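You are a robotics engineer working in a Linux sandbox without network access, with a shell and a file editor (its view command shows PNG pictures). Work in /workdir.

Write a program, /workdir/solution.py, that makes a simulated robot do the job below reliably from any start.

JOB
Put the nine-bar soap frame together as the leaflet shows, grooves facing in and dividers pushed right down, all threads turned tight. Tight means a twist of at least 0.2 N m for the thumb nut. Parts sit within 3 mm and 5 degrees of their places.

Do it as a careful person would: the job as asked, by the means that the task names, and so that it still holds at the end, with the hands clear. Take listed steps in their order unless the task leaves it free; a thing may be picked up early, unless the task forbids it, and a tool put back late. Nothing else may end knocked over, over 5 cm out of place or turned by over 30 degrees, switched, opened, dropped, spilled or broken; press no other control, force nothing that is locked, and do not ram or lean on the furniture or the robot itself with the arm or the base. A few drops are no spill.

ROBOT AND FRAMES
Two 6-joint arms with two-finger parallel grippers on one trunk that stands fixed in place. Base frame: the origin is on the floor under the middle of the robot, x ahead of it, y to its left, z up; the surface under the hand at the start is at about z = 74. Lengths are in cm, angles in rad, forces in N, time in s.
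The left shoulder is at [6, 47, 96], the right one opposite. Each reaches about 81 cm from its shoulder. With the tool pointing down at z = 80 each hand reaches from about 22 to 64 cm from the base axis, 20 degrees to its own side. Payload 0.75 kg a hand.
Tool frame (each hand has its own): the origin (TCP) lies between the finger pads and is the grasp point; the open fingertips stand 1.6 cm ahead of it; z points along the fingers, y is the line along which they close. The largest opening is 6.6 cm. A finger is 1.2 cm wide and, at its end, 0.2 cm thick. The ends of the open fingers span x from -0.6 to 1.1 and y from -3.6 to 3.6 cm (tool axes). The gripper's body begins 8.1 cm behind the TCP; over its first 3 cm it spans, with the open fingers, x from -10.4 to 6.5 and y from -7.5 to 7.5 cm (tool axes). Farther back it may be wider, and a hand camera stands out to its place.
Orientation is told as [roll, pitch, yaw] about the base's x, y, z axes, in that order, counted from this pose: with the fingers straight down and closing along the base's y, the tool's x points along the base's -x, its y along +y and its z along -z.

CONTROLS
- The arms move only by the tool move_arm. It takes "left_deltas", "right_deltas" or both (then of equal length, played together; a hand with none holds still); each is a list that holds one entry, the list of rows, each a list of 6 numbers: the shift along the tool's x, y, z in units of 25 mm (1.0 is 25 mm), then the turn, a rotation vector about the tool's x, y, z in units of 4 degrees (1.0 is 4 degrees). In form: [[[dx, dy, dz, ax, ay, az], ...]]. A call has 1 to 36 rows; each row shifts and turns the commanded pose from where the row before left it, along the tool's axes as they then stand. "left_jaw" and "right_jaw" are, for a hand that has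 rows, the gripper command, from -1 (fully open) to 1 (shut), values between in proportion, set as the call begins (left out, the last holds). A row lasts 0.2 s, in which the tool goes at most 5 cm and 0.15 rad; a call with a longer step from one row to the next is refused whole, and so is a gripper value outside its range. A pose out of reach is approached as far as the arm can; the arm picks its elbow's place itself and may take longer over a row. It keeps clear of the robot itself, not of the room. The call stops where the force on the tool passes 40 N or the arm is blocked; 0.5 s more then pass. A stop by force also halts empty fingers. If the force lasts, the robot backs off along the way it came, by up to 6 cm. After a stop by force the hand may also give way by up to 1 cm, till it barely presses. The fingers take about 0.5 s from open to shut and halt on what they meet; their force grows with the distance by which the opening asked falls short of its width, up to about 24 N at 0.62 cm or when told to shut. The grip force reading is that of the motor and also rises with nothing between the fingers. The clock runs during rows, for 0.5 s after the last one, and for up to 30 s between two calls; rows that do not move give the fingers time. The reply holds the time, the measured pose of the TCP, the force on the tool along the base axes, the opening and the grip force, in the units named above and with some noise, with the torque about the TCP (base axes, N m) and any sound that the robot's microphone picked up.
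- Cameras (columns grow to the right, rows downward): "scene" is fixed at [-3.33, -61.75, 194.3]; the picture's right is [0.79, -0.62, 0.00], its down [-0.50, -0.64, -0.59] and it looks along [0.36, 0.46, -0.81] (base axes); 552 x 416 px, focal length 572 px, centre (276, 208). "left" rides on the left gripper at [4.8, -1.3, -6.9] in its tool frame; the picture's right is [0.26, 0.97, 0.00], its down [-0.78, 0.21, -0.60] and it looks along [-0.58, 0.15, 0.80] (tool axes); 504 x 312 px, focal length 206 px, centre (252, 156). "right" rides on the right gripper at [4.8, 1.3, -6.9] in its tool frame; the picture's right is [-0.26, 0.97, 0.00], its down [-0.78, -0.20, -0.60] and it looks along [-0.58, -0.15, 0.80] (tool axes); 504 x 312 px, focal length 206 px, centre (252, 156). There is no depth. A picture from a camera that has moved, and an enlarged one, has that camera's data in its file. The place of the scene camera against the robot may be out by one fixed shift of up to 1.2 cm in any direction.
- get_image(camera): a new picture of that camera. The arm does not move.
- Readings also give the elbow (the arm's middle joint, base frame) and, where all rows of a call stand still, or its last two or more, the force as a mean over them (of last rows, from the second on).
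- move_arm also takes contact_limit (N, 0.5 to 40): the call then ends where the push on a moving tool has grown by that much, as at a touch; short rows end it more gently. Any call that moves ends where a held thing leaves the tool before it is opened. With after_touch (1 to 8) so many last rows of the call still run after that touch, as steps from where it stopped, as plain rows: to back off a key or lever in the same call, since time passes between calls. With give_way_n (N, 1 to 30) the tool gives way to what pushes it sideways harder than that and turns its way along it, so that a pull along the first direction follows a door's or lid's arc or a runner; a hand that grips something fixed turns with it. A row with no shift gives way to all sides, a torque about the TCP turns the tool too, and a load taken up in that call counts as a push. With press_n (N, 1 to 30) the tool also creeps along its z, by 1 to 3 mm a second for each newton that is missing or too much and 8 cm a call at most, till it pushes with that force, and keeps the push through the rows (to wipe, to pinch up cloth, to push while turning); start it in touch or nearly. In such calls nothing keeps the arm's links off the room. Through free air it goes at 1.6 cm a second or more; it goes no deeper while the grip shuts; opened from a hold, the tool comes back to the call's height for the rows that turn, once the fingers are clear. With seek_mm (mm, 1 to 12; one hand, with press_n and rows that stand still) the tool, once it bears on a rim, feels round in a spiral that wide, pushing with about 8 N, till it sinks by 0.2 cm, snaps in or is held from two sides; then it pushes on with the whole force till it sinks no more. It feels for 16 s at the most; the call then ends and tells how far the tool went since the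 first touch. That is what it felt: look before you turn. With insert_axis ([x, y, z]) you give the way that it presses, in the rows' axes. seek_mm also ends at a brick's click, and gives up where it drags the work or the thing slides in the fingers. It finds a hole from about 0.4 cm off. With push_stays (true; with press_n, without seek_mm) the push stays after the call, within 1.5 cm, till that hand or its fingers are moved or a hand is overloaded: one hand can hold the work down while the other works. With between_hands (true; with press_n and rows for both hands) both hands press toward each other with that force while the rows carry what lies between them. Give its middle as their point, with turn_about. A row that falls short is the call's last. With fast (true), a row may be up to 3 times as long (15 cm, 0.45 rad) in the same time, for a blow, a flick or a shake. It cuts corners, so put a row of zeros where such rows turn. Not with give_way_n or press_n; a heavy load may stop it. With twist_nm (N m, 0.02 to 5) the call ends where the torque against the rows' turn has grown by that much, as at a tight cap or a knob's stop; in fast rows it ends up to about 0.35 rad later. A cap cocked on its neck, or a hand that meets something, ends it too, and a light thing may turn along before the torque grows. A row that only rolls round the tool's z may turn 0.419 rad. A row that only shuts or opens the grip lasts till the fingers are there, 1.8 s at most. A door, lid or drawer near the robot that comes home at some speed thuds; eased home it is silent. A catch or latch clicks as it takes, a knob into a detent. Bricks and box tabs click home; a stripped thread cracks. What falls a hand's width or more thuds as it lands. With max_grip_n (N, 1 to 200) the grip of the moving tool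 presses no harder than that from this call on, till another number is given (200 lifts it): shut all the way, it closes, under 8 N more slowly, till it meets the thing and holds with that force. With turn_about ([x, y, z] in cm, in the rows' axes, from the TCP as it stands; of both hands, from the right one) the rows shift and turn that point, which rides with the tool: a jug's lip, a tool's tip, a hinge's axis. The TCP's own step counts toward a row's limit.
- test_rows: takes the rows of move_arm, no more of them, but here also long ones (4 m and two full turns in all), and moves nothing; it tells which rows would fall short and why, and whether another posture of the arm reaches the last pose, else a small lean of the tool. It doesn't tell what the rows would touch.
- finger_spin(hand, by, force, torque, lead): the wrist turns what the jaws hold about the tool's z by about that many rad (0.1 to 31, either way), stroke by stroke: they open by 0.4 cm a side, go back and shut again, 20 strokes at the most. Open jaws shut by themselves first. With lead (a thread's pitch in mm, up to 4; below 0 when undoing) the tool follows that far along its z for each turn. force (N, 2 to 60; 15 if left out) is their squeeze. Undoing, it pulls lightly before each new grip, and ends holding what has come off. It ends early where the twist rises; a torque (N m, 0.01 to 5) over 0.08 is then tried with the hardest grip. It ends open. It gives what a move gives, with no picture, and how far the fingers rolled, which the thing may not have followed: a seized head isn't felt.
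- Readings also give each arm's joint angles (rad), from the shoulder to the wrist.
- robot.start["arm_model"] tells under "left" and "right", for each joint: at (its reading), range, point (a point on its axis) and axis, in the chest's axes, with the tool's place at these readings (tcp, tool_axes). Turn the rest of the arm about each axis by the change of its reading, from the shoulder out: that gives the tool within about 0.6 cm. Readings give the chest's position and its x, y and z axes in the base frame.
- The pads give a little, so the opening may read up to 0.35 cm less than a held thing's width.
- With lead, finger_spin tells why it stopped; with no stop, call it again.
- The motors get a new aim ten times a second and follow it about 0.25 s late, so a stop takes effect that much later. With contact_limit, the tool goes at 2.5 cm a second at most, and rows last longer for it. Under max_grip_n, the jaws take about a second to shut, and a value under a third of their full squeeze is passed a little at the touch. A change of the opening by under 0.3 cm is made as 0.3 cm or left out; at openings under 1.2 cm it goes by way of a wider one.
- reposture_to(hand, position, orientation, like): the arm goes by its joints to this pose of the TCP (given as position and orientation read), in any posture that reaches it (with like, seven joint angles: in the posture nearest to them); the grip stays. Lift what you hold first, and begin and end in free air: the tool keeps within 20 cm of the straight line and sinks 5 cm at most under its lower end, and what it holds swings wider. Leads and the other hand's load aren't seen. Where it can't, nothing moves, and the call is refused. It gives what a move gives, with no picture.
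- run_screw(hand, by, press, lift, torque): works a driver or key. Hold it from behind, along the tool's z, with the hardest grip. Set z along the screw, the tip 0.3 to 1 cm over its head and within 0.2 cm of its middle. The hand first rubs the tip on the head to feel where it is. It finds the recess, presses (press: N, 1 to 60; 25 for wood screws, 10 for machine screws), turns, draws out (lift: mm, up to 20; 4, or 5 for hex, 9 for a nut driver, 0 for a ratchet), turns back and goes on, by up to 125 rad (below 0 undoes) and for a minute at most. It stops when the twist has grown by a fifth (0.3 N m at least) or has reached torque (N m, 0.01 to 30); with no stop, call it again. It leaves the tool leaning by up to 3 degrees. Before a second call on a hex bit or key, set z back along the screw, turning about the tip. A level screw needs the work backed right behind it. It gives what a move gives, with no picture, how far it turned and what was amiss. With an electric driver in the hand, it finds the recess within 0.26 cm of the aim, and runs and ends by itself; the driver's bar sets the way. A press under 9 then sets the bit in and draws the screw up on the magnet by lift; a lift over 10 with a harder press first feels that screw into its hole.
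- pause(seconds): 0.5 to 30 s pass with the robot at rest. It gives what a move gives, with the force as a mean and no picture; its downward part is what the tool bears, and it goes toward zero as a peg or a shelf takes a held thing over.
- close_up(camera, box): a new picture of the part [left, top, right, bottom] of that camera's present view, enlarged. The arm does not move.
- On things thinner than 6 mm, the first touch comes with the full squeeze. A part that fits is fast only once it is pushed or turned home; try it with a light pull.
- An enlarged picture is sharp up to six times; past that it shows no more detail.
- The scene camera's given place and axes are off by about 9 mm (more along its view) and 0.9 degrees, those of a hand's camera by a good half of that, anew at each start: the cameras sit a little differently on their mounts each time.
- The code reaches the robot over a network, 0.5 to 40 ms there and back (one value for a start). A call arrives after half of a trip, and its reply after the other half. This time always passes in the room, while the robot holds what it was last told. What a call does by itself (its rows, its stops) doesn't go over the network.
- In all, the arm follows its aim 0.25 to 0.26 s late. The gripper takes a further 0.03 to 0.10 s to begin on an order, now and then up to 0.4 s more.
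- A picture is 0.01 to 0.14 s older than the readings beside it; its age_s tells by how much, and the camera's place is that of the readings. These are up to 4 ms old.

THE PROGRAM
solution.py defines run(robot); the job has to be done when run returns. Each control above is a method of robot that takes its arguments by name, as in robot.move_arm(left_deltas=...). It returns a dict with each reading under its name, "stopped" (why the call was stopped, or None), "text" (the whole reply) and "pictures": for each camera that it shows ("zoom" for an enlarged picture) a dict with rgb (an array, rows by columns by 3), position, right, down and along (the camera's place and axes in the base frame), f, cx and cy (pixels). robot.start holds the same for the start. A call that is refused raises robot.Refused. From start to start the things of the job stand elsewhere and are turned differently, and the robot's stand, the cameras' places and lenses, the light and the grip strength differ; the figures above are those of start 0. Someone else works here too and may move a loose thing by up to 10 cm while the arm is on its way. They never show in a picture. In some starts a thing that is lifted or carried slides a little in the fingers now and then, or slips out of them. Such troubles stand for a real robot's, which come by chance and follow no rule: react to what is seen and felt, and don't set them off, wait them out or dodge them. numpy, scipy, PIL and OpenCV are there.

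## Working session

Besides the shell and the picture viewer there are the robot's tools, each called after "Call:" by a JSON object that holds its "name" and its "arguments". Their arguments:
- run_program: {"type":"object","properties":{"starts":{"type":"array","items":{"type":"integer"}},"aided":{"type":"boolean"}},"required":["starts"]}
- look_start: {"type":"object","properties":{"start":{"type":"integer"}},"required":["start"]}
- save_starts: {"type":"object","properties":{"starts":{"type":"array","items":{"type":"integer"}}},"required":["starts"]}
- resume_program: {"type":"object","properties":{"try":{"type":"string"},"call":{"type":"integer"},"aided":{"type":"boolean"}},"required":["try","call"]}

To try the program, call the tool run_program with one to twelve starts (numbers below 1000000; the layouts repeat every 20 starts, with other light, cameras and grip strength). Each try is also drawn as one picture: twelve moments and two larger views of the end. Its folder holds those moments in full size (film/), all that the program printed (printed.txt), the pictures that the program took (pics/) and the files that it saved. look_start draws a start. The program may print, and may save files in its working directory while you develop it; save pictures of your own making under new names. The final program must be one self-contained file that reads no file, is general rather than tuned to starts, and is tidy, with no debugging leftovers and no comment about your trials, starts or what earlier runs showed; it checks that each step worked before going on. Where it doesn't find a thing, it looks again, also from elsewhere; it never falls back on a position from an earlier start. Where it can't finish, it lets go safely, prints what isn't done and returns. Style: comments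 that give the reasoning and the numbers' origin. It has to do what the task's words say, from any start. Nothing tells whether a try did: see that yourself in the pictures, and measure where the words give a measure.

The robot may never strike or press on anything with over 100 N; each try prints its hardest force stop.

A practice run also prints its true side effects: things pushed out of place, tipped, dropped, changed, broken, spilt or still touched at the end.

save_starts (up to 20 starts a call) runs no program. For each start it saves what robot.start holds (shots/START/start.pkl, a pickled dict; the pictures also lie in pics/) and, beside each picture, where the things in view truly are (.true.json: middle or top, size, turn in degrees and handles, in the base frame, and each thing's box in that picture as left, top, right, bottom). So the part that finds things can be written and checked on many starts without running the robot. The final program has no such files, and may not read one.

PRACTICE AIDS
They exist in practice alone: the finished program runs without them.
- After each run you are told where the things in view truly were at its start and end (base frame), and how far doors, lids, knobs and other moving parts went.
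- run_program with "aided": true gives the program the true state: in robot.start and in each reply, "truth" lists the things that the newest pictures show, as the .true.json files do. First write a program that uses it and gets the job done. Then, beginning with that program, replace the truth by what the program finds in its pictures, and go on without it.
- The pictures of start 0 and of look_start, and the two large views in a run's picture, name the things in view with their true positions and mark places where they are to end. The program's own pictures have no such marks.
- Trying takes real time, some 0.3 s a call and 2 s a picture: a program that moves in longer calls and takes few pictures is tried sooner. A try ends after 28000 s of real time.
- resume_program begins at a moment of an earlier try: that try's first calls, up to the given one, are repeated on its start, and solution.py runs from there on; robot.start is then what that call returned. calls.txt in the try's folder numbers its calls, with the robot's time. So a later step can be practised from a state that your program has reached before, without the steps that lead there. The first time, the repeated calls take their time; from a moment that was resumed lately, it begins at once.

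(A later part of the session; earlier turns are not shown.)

```bash
cd /workdir && wc -l src/*.py devhook.py && cat src/i_job.py
```

```text
    70 src/a_geom.py
   246 src/b_model.py
   398 src/c_vision.py
   197 src/d_arm.py
   271 src/e_cell.py
   303 src/f_find.py
    91 src/g_grasp.py
   336 src/h_hands.py
   474 src/i_job.py
    92 devhook.py
  2478 total


# ---------------------------------------------------------------------------------------------
# The job
# ---------------------------------------------------------------------------------------------

ORDER = ('side', 'end', 'long divider', 'cross divider', 'bar', 'nut')
OVERHANGS = (1.5, 4.0)      # how far the base may stand over the table's edge; its middle stays 6 cm inside
# Survey of each side: aimed at (x, y) on the table from this azimuth, dip and distance.
SURVEY = ((42, 42, 0.0, 70, 36), (46, 25, -0.5, 62, 36), (42, 0, -0.9, 55, 38), (40, 30, -2.2, 70, 34))
MOST_TRIES = 18      # clearing the base's way takes up to 8 steps; a step that fails counts twice
RELAY_COST = 4.0    # setting a part down and taking it anew counts as much as a lean of 30 degrees
EASY_REACH = 57.0   # level distance from a shoulder at which the hand can still point straight down
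MOST_TURN = 26 * DEG    # the base is left facing about the way it did
PITCH = 0.1         # the studs' thread, from how far a nut sinks in a turn
MOST_TURNING = 55.0     # a nut that is dropped on runs down in about 40 rad
# The twist to be read at the wrist: the 0.2 N m asked for, plus the wrist's friction and noise and a margin.
# The fingers slip, and the frame starts to turn on the table, at about 0.6 N m.
TIGHT = 0.4


class Job(Hands):
    def __init__(self, robot):
        super().__init__(robot)
        self.seated = {kind: [None] * len(SEATS[kind]) for kind in ORDER}
        self.tight, self.surveys, self.first_yaw = [], 0, None

    def loose(self, *kinds):
        return [part for part in self.all_of(*kinds) if part not in self.seated[part.kind]]

    def view_from(self, arm, target, azimuth, dip, distance):
        T = self.vantage(arm, target, distance, [sight(azimuth + off, dip * DEG) for off in (0, 0.3, -0.3, 0.6, -0.6)])
        if T is None:
            return []
        self.travel(arm, T, {arm: WIDEST})
        return [self.picture(arm.camera)]

    def survey(self):
        """Looks the table over for whatever is missing, each time from other sides."""
        turned, self.surveys = 0.7 * self.surveys, self.surveys + 1
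        views = [self.picture(arm.camera) for arm in self.arms]
        for k, (x, y, azimuth, dip, distance) in enumerate(SURVEY):
            for arm in self.arms:
                views += self.view_from(arm, np.array([x, arm.side * y, TABLE_Z]), arm.side * (azimuth - turned), dip, distance)
            if k in (0, len(SURVEY) - 1):
                views.insert(0, self.picture(self.scene_camera))
        self.take_stock(views)
        self.note('found', self.missing())
        if self.missing(*FIXTURES):
            raise Trouble(f'the {self.missing(*FIXTURES)[0]} is nowhere to be seen')
        if self.front is None:
            self.find_front(views)
            self.first_yaw = yaw_of(self.base.T)
            # The leaflet stands behind the racks. Nothing has to be done there, so the arms simply keep out.
            racks = self.all_of('long rack', 'short rack')
            self.keep_off = [Body('leaflet', flat(self.front + 41.0, np.mean([rack.at[1] for rack in racks]), TABLE_Z))]

    def review(self, views, near):
        """Checks the things round a spot against new pictures, and finds those anew that are no longer as they were."""
        def misfits(bodies, least):
            hits, count = self.tally(views, bodies)
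            return count.sum() > least and hits.sum() < 0.5 * count.sum()

        self.fit_all(views)
        for fixture in self.all_of(*FIXTURES):
            if norm(fixture.at - near) < 30 and misfits(self.with_load(fixture), 150):
                self.refind(views, fixture)
        for part in self.loose(*ORDER):
            if not self.holder(part) and gap([part], [Body('nut', pose(near))], enough=15.0) < 15 and misfits([part], 40):
                self.note('gone', part)
                self.drop(part)
        self.take_stock(views)

    def relocate(self, lost):
        """Looks for a thing that isn't where it was, from close by and from several sides."""
        near, views = lost.middle * (1, 1, 0) + (TABLE_Z + 1) * Z, []
        if lost.kind in ORDER and lost in self.loose(*ORDER):
            self.drop(lost)
        arms = sorted(self.arms, key=lambda arm: (arm.held is not None, norm(arm.mount.at - near)))
        for arm, offs, distance in ((arms[0], (0.0, 1.2, -1.2), 29), (arms[1], (0.0,), 38), (arms[0], (2.4, -2.4), 33)):
            straight = np.arctan2(*(near - arm.mount.at)[1::-1])
            for off in offs if not arm.held else ():
                views += self.view_from(arm, near, straight + off, 65 if arm is arms[0] else 45, distance)
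            self.park(arm)
            views += filter(None, [self.picture(self.scene_camera, near + 22 * np.array([X, Y, -X, -Y]))])
            self.review(views, near)
            self.note('relocated', lost, self.missing())
            if not self.missing(lost.kind):
                return

    def way_of_base(self, T):
        """Stand-ins for the base along its straight way to a pose."""
        start = self.base.T
        turning = wrap(yaw_of(T) - yaw_of(start))
        return [Body('base', flat(*(start[:3, 3] + share * (T[:3, 3] - start[:3, 3])), yaw_of(start) + share * turning))
                for share in np.linspace(0, 1, int(norm(T[:3, 3] - start[:3, 3]) / 1.5) + 2)[1:]]

    def remoteness(self, T):
        """How awkward it would be to reach all seats with the base at a pose, on the scale of a grip's cost.

        Beyond EASY_REACH the hand has to lean, and can only do so along the part that it holds.
        A divider can't be set down on the way, so it falls to the arm on its rack's side.
        """
        total = 0.0
        for kind, seats in SEATS.items():
            racks = [rack for rack in self.all_of(*SLOTS) if kind == SLOTS[rack.kind][0][0]]
            arms = [min(self.arms, key=lambda arm: norm(arm.mount.at - rack.at)) for rack in racks] or self.arms
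            for seat in seats:
                along, across = np.abs([apply(inverse(T @ seat), arm.mount.at)[:2] for arm in arms]).T
                if kind == 'nut':
                    along, across = np.hypot(along, across), 0 * across
                short = along - np.sqrt(np.maximum(EASY_REACH ** 2 - across ** 2, 0)) + 3 * np.maximum(across - EASY_REACH, 0)
                total += (max(short.min(), 0) / (4.0 if kind == 'nut' else 5.7)) ** 2
        return total

    def place_for_base(self):
        """The best place at the table's front to which the base can slide, and the loose parts in its way."""
        base, square = self.base, yaw_of(self.base.T) - wrap(yaw_of(self.base.T), np.pi / 2)
        fixed = self.all_of(*SLOTS)
        room = min(gap([base], fixed) - 0.2, 0.9)
        places = []
        for y, off, overhang in itertools.product(base.at[1] + np.arange(-10, 11), np.arange(-25, 26, 5) * DEG, OVERHANGS):
            T = flat(0, y, TABLE_Z, square + off)
            T = shifted(T, (self.front - overhang - apply(T, base.shape.corners)[:, 0].min()) * X)
            if abs(wrap(square + off - self.first_yaw)) < MOST_TURN:
                places.append((self.remoteness(T) + 4 * abs(off) + 0.1 * abs(y) + 0.8 * (overhang - OVERHANGS[0]), T))
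        best = self.remoteness(base.T) - 2.0, None, []
        for cost, T in sorted(places, key=cost_of):
            if cost < best[0] and gap([Body('base', T)], fixed) > room and gap(self.way_of_base(T), fixed) > room:
                in_way = [part for part in self.loose(*ORDER) if gap(self.way_of_base(T), [part], enough=1.5) < 1.2]
                cost += sum(0.5 if part.kind == 'nut' else 1.5 for part in in_way)
                best = min(best, (cost, T, in_way), key=cost_of)
        return best[1:]

    def free_spots(self, part, keep_clear):
        """Level places where a part can wait: in its rack, or on the strip of table before the racks."""
        spots, racks = [], self.all_of('long rack', 'short rack')
        for rack in racks:
            spots += [rack.T @ flat(0, y, RACK_BOARD) @ HALF_TURN for kind, y in SLOTS[rack.kind] if kind == part.kind]
            if part.kind == 'bar' and rack.kind == 'long rack':
                spots += [rack.T @ flat(0, y, 1.6) for y in (-10.2, -6.2)]
            if part.kind == 'nut':
                spots += [rack.T @ flat(x, -9.0, RACK_BOARD) for x in np.arange(-7.0, 8.0, 3.5)]
            if part.kind in ('bar', 'nut'):
                spots += [flat(self.front + 3.5, rack.at[1] + y, TABLE_Z, np.pi / 2) for y in np.arange(-12.0, 13.0, 3.0)
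                          if part.kind == 'nut' or abs(y) < 4]
        others = [body for body in self.things if body is not part and body not in racks] + keep_clear
        return [T for T in spots if gap([Body(part.kind, T)], others) > (2.0 if part.kind == 'nut' else 1.5) and (
            part.kind in PLATES or gap([Body(part.kind, shifted(T, 0.15 * Z))], racks) > (0.1 if T[2, 3] > TABLE_Z else 1.0))]

    def stow(self, part, keep_clear):
        """Takes a loose part out of the way."""
        spots = sorted(self.free_spots(part, keep_clear), key=lambda T: norm(T[:3, 3] - part.at))
        # A nut that the left arm can reach is best left on its side, as most nuts lie on the right.
        plan = self.cheapest([(part, part.T)], [T for T in spots if T[1, 3] > self.base.at[1]][:4], self.arms)
        if plan.cost > 4.0:
            plan = self.cheapest([(part, part.T)], spots[:6], self.arms)
        if plan is NO_PLAN:
            return self.turn_upright([part], spots)
        self.pick(plan)
        self.put_down(plan.arm, plan.goal, None)

    def turn_upright(self, parts, goals):
        """Passes a part that no single grip can bring to a goal from one hand to the other."""
        plan = min((self.meeting(part, goals)[0] for part in parts), key=cost_of)
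        if plan is NO_PLAN:
            raise Trouble(f'no hand can bring a {parts[0].kind} from where it lies to where it has to go')
        self.pick(plan)
        self.hand_over(plan, goals)

    def grips_to_pull(self, goal):
        """A grip on a corner post for each hand, good both where the base is and at the goal; None if there is none."""
        base, options = self.base, []
        for arm in self.arms:
            there = self.grips_at(arm, base, goal)
            own = [(grip.cost + cost + there[grip] + 0.1 * ((base.T @ grip.T)[:3, 3] @ (1, -arm.side, 0)), grip)
                   for grip, cost in self.grips_at(arm, base, base.T).items() if grip in there]
            options.append([(cost, grip) for cost, grip in sorted(own, key=cost_of)[:24]
                            if all(self.room(arm, base, T, grip) > 0.1 for T in (base.T, goal))])
        for pair in sorted(itertools.product(*options), key=lambda pair: pair[0][0] + pair[1][0]):
            if gap(*(grip.bodies(0.0, WIDEST) for _, grip in pair)) > 1.5:
                return {arm: grip for arm, (_, grip) in zip(self.arms, pair)}
        return None

    def pull_base(self, last_goal):
        """Both hands take a corner post each and slide the base to the goal, or as far toward it as one grip allows."""
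        base, (left, right) = self.base, self.arms
        for goal in self.way_of_base(last_goal)[::-1]:
            grips = self.grips_to_pull(goal)
            if grips:
                break
        else:
            raise Trouble('the hands cannot both reach the posts of the base')
        for arm, grip in grips.items():
            T = base.T @ grip.backed(6.0)
            if arm is left:
                self.travel(arm, T, {arm: WIDEST})
            else:
                path = self.clear_way(arm, T) or self.park(arm) and self.clear_way(arm, T)
                if not path:
                    raise Trouble('the right arm has no clear way to the base')
                self.follow({arm: path}, {arm: WIDEST})
            if not self.sighted(arm.camera, base):
                raise Lost(base)
        for arm, grip in grips.items():
            self.line(arm, base.T @ grip.backed(3.0), widths={arm: grip.opening + 0.4})
            self.settle(arm, base.T @ grip.backed(3.0), 0.2)
        self.follow({arm: arm.path_to(base.T @ grip.T, 1.0) for arm, grip in grips.items()})
        for arm, grip in grips.items():
            self.settle(arm, base.T @ grip.T)
            self.shut_on(arm, base, grip)
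        holds = {arm: inverse(base.T) @ arm.hand.T for arm in self.arms}
        ends = np.array([hold[:3, 3] for hold in holds.values()])
        # The arms give some 2 cm under the pull, so their aims go on beyond the goal by what is still missing.
        aimed, missing = np.r_[base.at[:2], yaw_of(base.T)], np.ones(3)
        for _ in range(5):
            missing = np.r_[(goal[:3, 3] - base.at)[:2], wrap(yaw_of(goal) - yaw_of(base.T))]
            self.note('pull', missing, [arm.width for arm in self.arms])
            if norm(missing * (1, 1, 15)) < 0.6:
                break
            way = [flat(x, y, TABLE_Z, yaw) for x, y, yaw in aimed + np.outer(eased(int(norm(missing * (1, 1, 15))) + 4), missing)]
            stopped = self.play({arm: [arm.joints_for(T @ holds[arm]) for T in way] for arm in self.arms}, rest=2)
            aimed = aimed + missing
            a, b = left.hand.at - right.hand.at, ends[0] - ends[1]
            T = flat(0, 0, TABLE_Z, np.arctan2(a[1], a[0]) - np.arctan2(b[1], b[0]))
            base.put(shifted(T, ((left.hand.at + right.hand.at) / 2 - apply(T, ends.mean(0))) * (1, 1, 0)))
            if stopped or norm(aimed[:2] - base.at[:2]) > 7.0:
                break
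        self.play({arm: list(np.linspace(arm.aim, arm.q, 4)) for arm in self.arms})
        self.play({arm: [] for arm in self.arms}, {arm: grip.opening + 0.4 for arm, grip in grips.items()}, rest=3)
        self.follow({arm: arm.path_to(shifted(arm.hand.T, 6.0 * Z), 1.0) for arm in self.arms})
        self.play({arm: [] for arm in self.arms}, {arm: WIDEST for arm in self.arms}, rest=2)
        self.belief.reset(base, doubt((0.5, 0.5, 0.01), (0.02, 0.02, 2.0)))
        if not any([self.sighted(camera, base) for camera in self.cameras]):
            raise Lost(base)
        self.note('base at', base.at, yaw_of(base.T) / DEG)

    def off_seat(self, part, seat):
        """How far each end of a part's foot is from its place, in the seat's axes."""
        ends = np.array([X, -X]) * (part.shape.size[0] / 2 if part.kind != 'nut' else 0)
        return apply(inverse(self.base.T @ seat) @ part.T, ends) - ends

    def insert(self, arm, seat):
        """Lines the held part up over its seat by sight, lowers it into its guides and pushes it down."""
        part, base = arm.held, self.base
        entry = ENTRY[part.kind]

        def over(height):
            return self.carried_to(arm, base.T @ pose(height * Z) @ seat)

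        self.travel(arm, arm.within_reach(over(entry + 3.0)))
        guides = apply(base.T @ pose(entry * Z) @ seat, part.shape.corners)
        self.stand_by(self.other(arm), guides, [over(entry + 0.7), over(entry + 3.0), over(0)])
        for _ in range(4):
            self.belief.loosen(base, NUDGED * (1, 1, 0, 0, 0, 0.5))
            for _ in range(4):
                before = self.off_seat(part, seat)
                self.measure_held(arm)
                miss = self.off_seat(part, seat)
                self.note('over', part.kind, miss.ravel())
                if arm.margin(arm.joints_for(over(0))) < 0 or self.room(arm, part, base.T @ seat, arm.grip) < -0.2:
                    raise Trouble(f'the {part.kind} has turned in the fingers so that it cannot be put in')
                if np.abs(miss - before)[:, :2].max() < 0.15 and np.abs(miss - (entry + 0.7) * Z).max() < 0.5:
                    break
                self.line(arm, over(entry + 0.7), 1.0)
            # The joints stick and slip by a millimetre, so the part only sinks while the readings have it in line.
            for _ in range(14):
                height, in_line = miss[:, 2].min(), np.abs(miss[:, :2]).max() < 0.09
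                if miss[:, 2].max() < entry - 0.45:
                    break
                self.follow({arm: [arm.joints_for(over(height - 0.5 if in_line or height < entry + 0.15 else entry + 0.4))]})
                miss = self.off_seat(part, seat)
                self.note('servo', miss.ravel())
            self.measure_held(arm, 2.5)
            miss = self.off_seat(part, seat)
            self.note('entered', miss.ravel())
            if miss[:, 2].max() < entry - 0.3 and np.abs(miss[:, :2]).max() < 0.25:
                break
            self.line(arm, shifted(arm.hand.T, (entry + 1.5 - miss[:, 2].min()) * Z), 1.0)
        else:
            raise Trouble(f'the {part.kind} does not go into its guides')
        if part.kind == 'nut':
            self.line(arm, over(0.5), 0.5)
        else:
            self.line(arm, over(-0.4), 0.7)
            # The arm is a spring of some 4 N per cm: aiming 1.5 cm deeper is a firm, safe push.
            self.play({arm: [arm.joints_for(over(-depth)) for depth in (1.0, 2.0, 2.0, 2.0, 1.0, 0.0)]})
            self.note('down', self.off_seat(part, seat).ravel())

    def book(self, part):
        """Notes a part as fitted if it sits in a free seat. A nut stands 0.6 cm high till it is turned down."""
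        for k, seat in enumerate(SEATS[part.kind]):
            own = min((seat, seat @ HALF_TURN), key=lambda T: np.abs(self.off_seat(part, T)).max())
            miss = self.off_seat(part, own)
            if (self.seated[part.kind][k] is None and part.T[2, 2] > 0.98 and np.abs(miss[:, :2]).max() < 0.3
                    and np.abs(miss[:, 2]).max() < (1.0 if part.kind == 'nut' else 0.3)):
                self.note('seated', part.kind, miss.ravel(), truth_near(self, part))
                self.seated[part.kind][k] = part
                part.hand_to(self.base)
                if part.kind != 'nut':
                    # Its guides hold it to within a millimetre, which makes it a landmark for the next parts.
                    part.local = seat
                    self.belief.reset(part, doubt((0.06, 0.04, 0.02), (0.7, 0.1, 0.2)))
                return True
        return False

    def fit_next(self, kind):
        """Brings one more part of a kind to a free seat, or at least a step nearer to it."""
        base = self.base
        parts = [part for part in self.loose(kind) if self.holder(part)] or self.loose(kind)
        starts = [(part, part.T) for part in parts]
        free = [k for k, part in enumerate(self.seated[kind]) if part is None]
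        goals, relays = [base.T @ SEATS[kind][k] for k in free], [base.T @ T for T in RELAYS.get(kind, ())]
        relays = [T for T in relays if gap([Body(kind, shifted(T, 0.3 * Z))], self.loose(kind)) > 0.5]
        plan = direct = self.cheapest(starts, goals, self.arms)
        for arm, T in itertools.product(self.arms, relays):
            first = self.cheapest(starts, [T], [arm]) if plan.cost > RELAY_COST + 1.0 else NO_PLAN
            if first.cost + RELAY_COST < plan.cost:
                onward = min((self.cheapest([(Body(kind), first.goal)], goals, [next_arm]) for next_arm in self.arms), key=cost_of)
                plan = min(plan, first._replace(cost=first.cost + RELAY_COST + onward.cost), key=cost_of)
        if plan.cost == np.inf:
            return self.stow(parts[0], []) if self.holder(parts[0]) else self.turn_upright(parts, goals + relays)
        arm, part, seat = plan.arm, plan.part, inverse(base.T) @ plan.goal
        self.note('plan', kind, arm.name, round(plan.cost, 1), plan is direct, show(plan.grip.T))
        self.pick(plan)
        if plan is not direct:
            return self.put_down(arm, base.T @ seat, base)
        self.insert(arm, seat)
        self.let_go(arm, base)
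        part.put(base.T @ seat @ pose(0.6 * Z * (kind == 'nut')))
        self.belief.reset(part, doubt((0.1, 0.1, 0.25), (1.5, 1.0, 0.4)))
        if not any(self.measure(arm, part, 0.0)):
            raise Lost(part)
        if not self.book(part):
            raise Trouble(f'the {kind} does not sit in its place: {self.off_seat(part, seat)}')

    def stroke_for(self, arm, nut):
        """The longest clockwise stroke that an arm can make with a nut on its stud: (worth, grip, first and last angle).

        Upright, the wrist gives nearly a full turn. At a far stud the hand has to lean, which leaves a part of one.
        """
        best = (0.0, None, None)
        for lean in np.array([0, 8, -8, 16, -16, 23, -23, 30, -30, 36, -36]) * DEG:
            grip, run, last = Grip(0.65 * Z, -Z, Y, lean, 2.6, 0), [], None
            for angle in -np.arange(72) * 10 * DEG:
                U = flat(*nut.at, angle) @ grip.T
                q = arm.joints_for(U)
                run = (run if run and np.abs(q - last).max() < 0.6 else []) + [angle] if strain(arm, U) < 1.5 else []
                last = q
                if run and run[0] - run[-1] - 2 * abs(lean) > best[0]:
                    best = (run[0] - run[-1] - 2 * abs(lean), grip, (run[0], run[-1]))
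        return best

    def tighten(self, nut, seat):
        """Runs a nut down its stud, stroke by stroke, till the wrist feels it tight."""
        base = self.base
        worth, grip, angles, arm = max(((*self.stroke_for(arm, nut), arm) for arm in self.arms), key=cost_of)
        if not worth:
            raise Trouble('no hand can turn the nut on this stud')
        first, last = angles
        height, turned, twist = np.clip(self.off_seat(nut, seat)[0, 2], 0, 0.65), 0.0, 0.0
        self.note('tighten', arm.name, show(grip.T), round(first - last, 2), height)

        def at(angle, lift=0.0):
            sunk = min(turned * PITCH / (2 * np.pi), height)
            return flat(*apply(base.T, seat[:3, 3] + (height - sunk + lift) * Z), angle) @ grip.T

        def arc(start, end, pace, lift=0.0):
            return [arm.joints_for(at(angle, lift)) for angle in np.linspace(start, end, int(abs(end - start) / pace) + 2)[1:]]

        self.travel(arm, arm.within_reach(at(first, 4.0)), {arm: WIDEST})
        self.stand_by(self.other(arm), nut.corners, [at(angle) for angle in np.linspace(first, last, 9)])
        if not any(self.measure(arm, nut)):
            raise Lost(nut)
        self.line(arm, at(first), 1.0, {arm: grip.opening})
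        while twist < TIGHT and turned < MOST_TURNING:
            self.settle(arm, at(first))
            self.shut_on(arm, nut, grip)
            angle = first
            while twist < TIGHT and angle > last + 0.05:
                # Once the nut bears, the twist grows by up to 0.5 N m per rad; so it is read after every short piece.
                free = (height - 0.18) * 2 * np.pi / PITCH - turned
                piece = min(max(free, 0.7) if twist < 0.15 else 0.2, angle - last)
                aims = arm.aims_along(arc(angle, angle - piece, 0.3 if first - last > 5.0 else 0.15, -0.1))[:-1]
                if self.play({arm: aims}, rest=0, fast=True) or arm.width < 2.0:
                    raise Trouble('the fingers came off the nut')
                angle, turned, twist = angle - piece, turned + piece, -arm.torque @ arm.hand.T[:3, 2]
                if twist > 0.13: self.note('twist', round(turned, 1), round(twist, 2), arm.width, show(inverse(at(angle)) @ arm.hand.T))
            self.play({arm: [arm.q]}, {arm: grip.opening}, rest=2)
            if twist < TIGHT:
                self.follow({arm: arc(angle, first, 0.3)}, fast=True)
                self.belief.loosen(base, NUDGED * (0.5, 0.5, 0, 0, 0, 0.5))
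                self.belief.loosen(nut, doubt((0.01, 0.01, 0.1), (0.1, 0.1, 15.0)))
                self.look(self.other(arm).camera, points=base.corners)
        self.back_off(arm, grip.opening)
        nut.local = seat @ pose(max(height - turned * PITCH / (2 * np.pi), 0) * Z)
        self.belief.reset(nut, doubt((0.03, 0.03, 0.25), (0.5, 0.5, 15.0)))
        self.belief.loosen(base, NUDGED * (2, 2, 0, 0, 0, 2))
        seen = any(self.measure(arm, nut, 0.0))
        self.note('tight', round(turned, 1), round(twist, 2), self.off_seat(nut, seat)[0], truth_near(self, nut))
        if twist < TIGHT or not seen or self.off_seat(nut, seat)[0, 2] > 0.3:
            raise Trouble(f'after {turned:.0f} rad the nut is not tight on its bar')
        self.tight.append(nut)

    def next_step(self):
        """Does the first thing that is still to be done; False when nothing is."""
        if self.front is None or self.surveys < 2 and self.missing() and not any(self.seated['side']):
            self.survey()
            return True
        if not any(self.seated['side']) and not any(part.parent is self.base or self.holder(part) for part in self.all_of('side')):
            goal, in_way = self.place_for_base()
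            self.note('base goal', goal is not None and show(goal), in_way)
            in_way = [arm.held for arm in self.arms if arm.held] or in_way
            if in_way:
                self.stow(in_way[0], self.way_of_base(self.base.T if goal is None else goal))
                return True
            if goal is not None:
                self.pull_base(goal)
                return True
        for kind in ORDER:
            if None in self.seated[kind]:
                if self.loose(kind):
                    self.fit_next(kind)
                else:
                    self.survey()
                    if not self.loose(kind):
                        raise Trouble(f'a {kind} is nowhere to be seen')
                return True
        for nut, seat in zip(self.seated['nut'], SEATS['nut']):
            if nut not in self.tight:
                self.tighten(nut, seat)
                return True
        return False

    def recover(self, trouble):
        """Draws the hands clear after a step went wrong, and looks for whatever went missing."""
        lost = [trouble.part] if isinstance(trouble, Lost) else []
        self.call('pause', seconds=1.0)
        for arm in self.arms:
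            if self.has_slipped(arm):
                lost, arm.held = [arm.held], None
                lost[0].hand_to(None)
            if arm.hand.at[2] < TABLE_Z + 13:
                if arm.held:
                    self.line(arm, arm.within_reach(shifted(arm.hand.T, 6.0 * Z)), 1.0)
                else:
                    self.back_off(arm, min(arm.width + 1.4, WIDEST))
        for part in lost:
            if not self.holder(part):
                self.relocate(part)
        for part in self.loose(*ORDER):
            if not self.holder(part):
                self.book(part)

    def progress(self):
        return len(self.tight) + sum(part is not None for parts in self.seated.values() for part in parts)

    def work(self):
        """Works through the steps. It gives up after MOST_TRIES steps in a row that add nothing to the frame."""
        trouble, tries, reached = None, 0, 0
        while tries < MOST_TRIES:
            try:
                if trouble:
                    handled, trouble = trouble, None
                    self.recover(handled)
                if not self.next_step():
                    break
                self.checkpoint()
            except Trouble as error:
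                self.note('TROUBLE', error)
                trouble, tries = error, tries + 1
            tries, reached = (tries + 1 if self.progress() <= reached else 0), max(reached, self.progress())
        for arm in self.arms:
            self.park(arm)
```

```bash
cd /workdir; cat devhook.py; cat build.sh resume.sh lg.sh sub.py
```

```text
# ---- development only ----
import pickle, time, os, base64, zlib, traceback
T0=time.time();NCALL=[0]
np.set_printoptions(suppress=True,linewidth=200,precision=2)
def overlay(view,bodies,scene):
    im=cv2.resize(np.clip(view.rgb,0,255).astype(np.uint8),None,fx=2,fy=2,interpolation=cv2.INTER_CUBIC)
    m=Marks(view,bodies,scene,spacing=5) if bodies else None
    if m and m.count:
        m.search(np.maximum(3,3*m.errors()))
        for p,a in zip(m.origin,m.hits()):
            cv2.circle(im,tuple(int(round(v*8)) for v in (p+.5)*2-.5),9,(0,255,0) if a else (255,0,255),-1,cv2.LINE_AA,3)
    return im
_call=Cell.call
TRUTH={}
def lean_reply(r): return {**{a:b for a,b in r.items() if a!='pictures'},'pictures':{n:{**p,'rgb':int(np.asarray(p['rgb']).sum())} for n,p in (r.get('pictures') or {}).items()}}
def record(control,k,r):
    if not OFFLINE:
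        with open('replies.pkl','ab') as f: pickle.dump((NCALL[0],control,k,lean_reply(r)),f)
OFFLINE=False
def call(self,control,**k):
    NCALL[0]+=1;r=_call(self,control,**k);record(control,k,r);self.last={**getattr(self,'last',{}),**{a:b for a,b in r.items() if a!='pictures'}}
    if r.get('stopped'): say('stopped:',r['stopped'])
    for line in r.get('text','').split('\n'):
        if 'sound' in line.lower() or 'heard' in line.lower(): say('TEXT',line[:200])
    return r
Cell.call=call
LOGF=open('log.txt','w')
def say(*a): print(f'[{NCALL[0]} {time.time()-T0:.0f}s]',*a,file=LOGF,flush=True)
Cell.note=lambda self,*a:say(*a)
Cell.verbose=False
_fit=Cell.fit
def fit(self,view,subjects=()):
    r=_fit(self,view,subjects)
    im=overlay(view,self.things,self.scene)
    cv2.putText(im,f'{getattr(view,"n",0)} {self.cameras[view.camera]} '+' '.join(f'{b.kind}:{v[0]:.2f}/{v[1]:.2f}/{v[2]}' for b,v in r.items()),(5,22),0,.75,(255,255,0),2)
    n=getattr(view,'n',NCALL[0]);cv2.imwrite(f'o{n:04d}.jpg',im[...,::-1],[1,80])
    return r
Cell.fit=fit
_picture=Cell.picture
def picture(self,*a):
    v=_picture(self,*a)
    if v: v.n=NCALL[0]
    return v
Cell.picture=picture
KIND={'frame base':'base','frame side':'side','frame end':'end','long divider':'long divider','cross divider':'cross divider','clamp bar':'bar','thumb nut':'nut'}
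def truth_list(r):
    t=r.get('truth') or []
    return t['things'] if isinstance(t,dict) else t
def truth_near(c,part):
    ts=[t for t in truth_list(c.last) if KIND.get(t['name'])==part.kind]
    if not ts: return ''
    t=min(ts,key=lambda t:norm(part.middle-t['centre']));return f"TRUE {t['centre']} y{t['yaw']} t{t['tilt']}"
def show(T):
    s=step_between(np.eye(4),T);return f'{s[:3]} {s[3:]/DEG}'
Body.__repr__=lambda b:b.kind
def _flat(o,memo):
    if id(o) in memo: return ('ref',memo[id(o)])
    if isinstance(o,Shape): return ('shape',[k for k,v in SHAPES.items() if v is o][0])
    if type(o).__name__ in('Body','Linkage','Arm','Belief','View','Job','Grip'):
        memo[id(o)]=len(memo);i=memo[id(o)]
        return ('obj',type(o).__name__,i,[(k,_flat(v,memo)) for k,v in o.__dict__.items() if k not in('robot','rgb','blurred','last')])
    if isinstance(o,(list,tuple)): return (type(o).__name__,[_flat(v,memo) for v in o])
    if isinstance(o,dict): return ('dict',[(_flat(k,memo),_flat(v,memo)) for k,v in o.items()])
    return ('raw',o)
def _build(t,memo):
    if t[0]=='ref': return memo[t[1]]
    if t[0]=='shape': return SHAPES[t[1]]
    if t[0]=='obj':
        o=memo[t[2]]=object.__new__(globals()[t[1]])
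        for k,v in t[3]: o.__dict__[k]=_build(v,memo)
        return o
    if t[0] in('list','tuple'): return {'list':list,'tuple':tuple}[t[0]](_build(v,memo) for v in t[1])
    if t[0]=='dict': return {_build(k,memo):_build(v,memo) for k,v in t[1]}
    return t[1]
def checkpoint(self):
    open(f'ck{NCALL[0]:04d}.bin','wb').write(zlib.compress(pickle.dumps((NCALL[0],_flat(self,{})))));say('checkpoint t',self.last.get('t'))
Job.checkpoint=checkpoint
def load_job(data,robot):
    NCALL[0],t=pickle.loads(zlib.decompress(data));job=_build(t,{});job.robot=robot;return job
RESUME=None
def run(robot):
    record('start',{},robot.start)
    try:
        if RESUME: job=load_job(base64.b64decode(RESUME),robot)
        else:
            job=Job(robot)
        (globals().get('experiment') or Job.work)(job)
    except Exception:
        say(traceback.format_exc()[-900:])
    say('end');print(open('log.txt').read()[-150:])
#!/bin/sh
# build.sh [extra files]: src modules plus the given files -> solution.py
cat src/[a-y]_*.py "$@" > solution.py && python3 -m py_compile solution.py
#!/bin/sh
# resume.sh RUNDIR CALL [extra files]: build a solution that goes on from that checkpoint
f=$(printf "%s/ck%04d.bin" "$1" "$2"); shift; shift
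echo "RESUME='$(base64 -w0 $f)'" > /tmp/resume_data.py
./build.sh devhook.py "$@" /tmp/resume_data.py
#!/bin/sh
# lg.sh RUNPREFIX : short digest of each log
for d in runs/$1*; do echo "== $d"; grep -e TROUBLE -e stopped -e Error -e 'line [0-9]' -e 'found \[.[a-z]' -e wider -e 'in hand' -e refind -e gone -e relocated -e handover -e TEXT -e '\] end' -e '\] tight ' $d/log.txt | cut -c1-${2:-170}; done
def sub(f,a,b):
    f='/workdir/'+(f if f.endswith('.py') else __import__('glob').glob(f'/workdir/src/{f}_*')[0][9:]); s=open(f).read(); assert s.count(a)==1,(f,s.count(a),a[:80]); open(f,'w').write(s.replace(a,b))
def swap(f,start,end,new):
    """replace from the text start up to (not including) the text end"""
    f='/workdir/'+(f if f.endswith('.py') else __import__('glob').glob(f'/workdir/src/{f}_*')[0][9:]); s=open(f).read(); assert s.count(start)==1,(f,s.count(start),start)
    i=s.index(start); j=len(s) if end is None else s.index(end,i+1); open(f,'w').write(s[:i]+new+s[j:])
```

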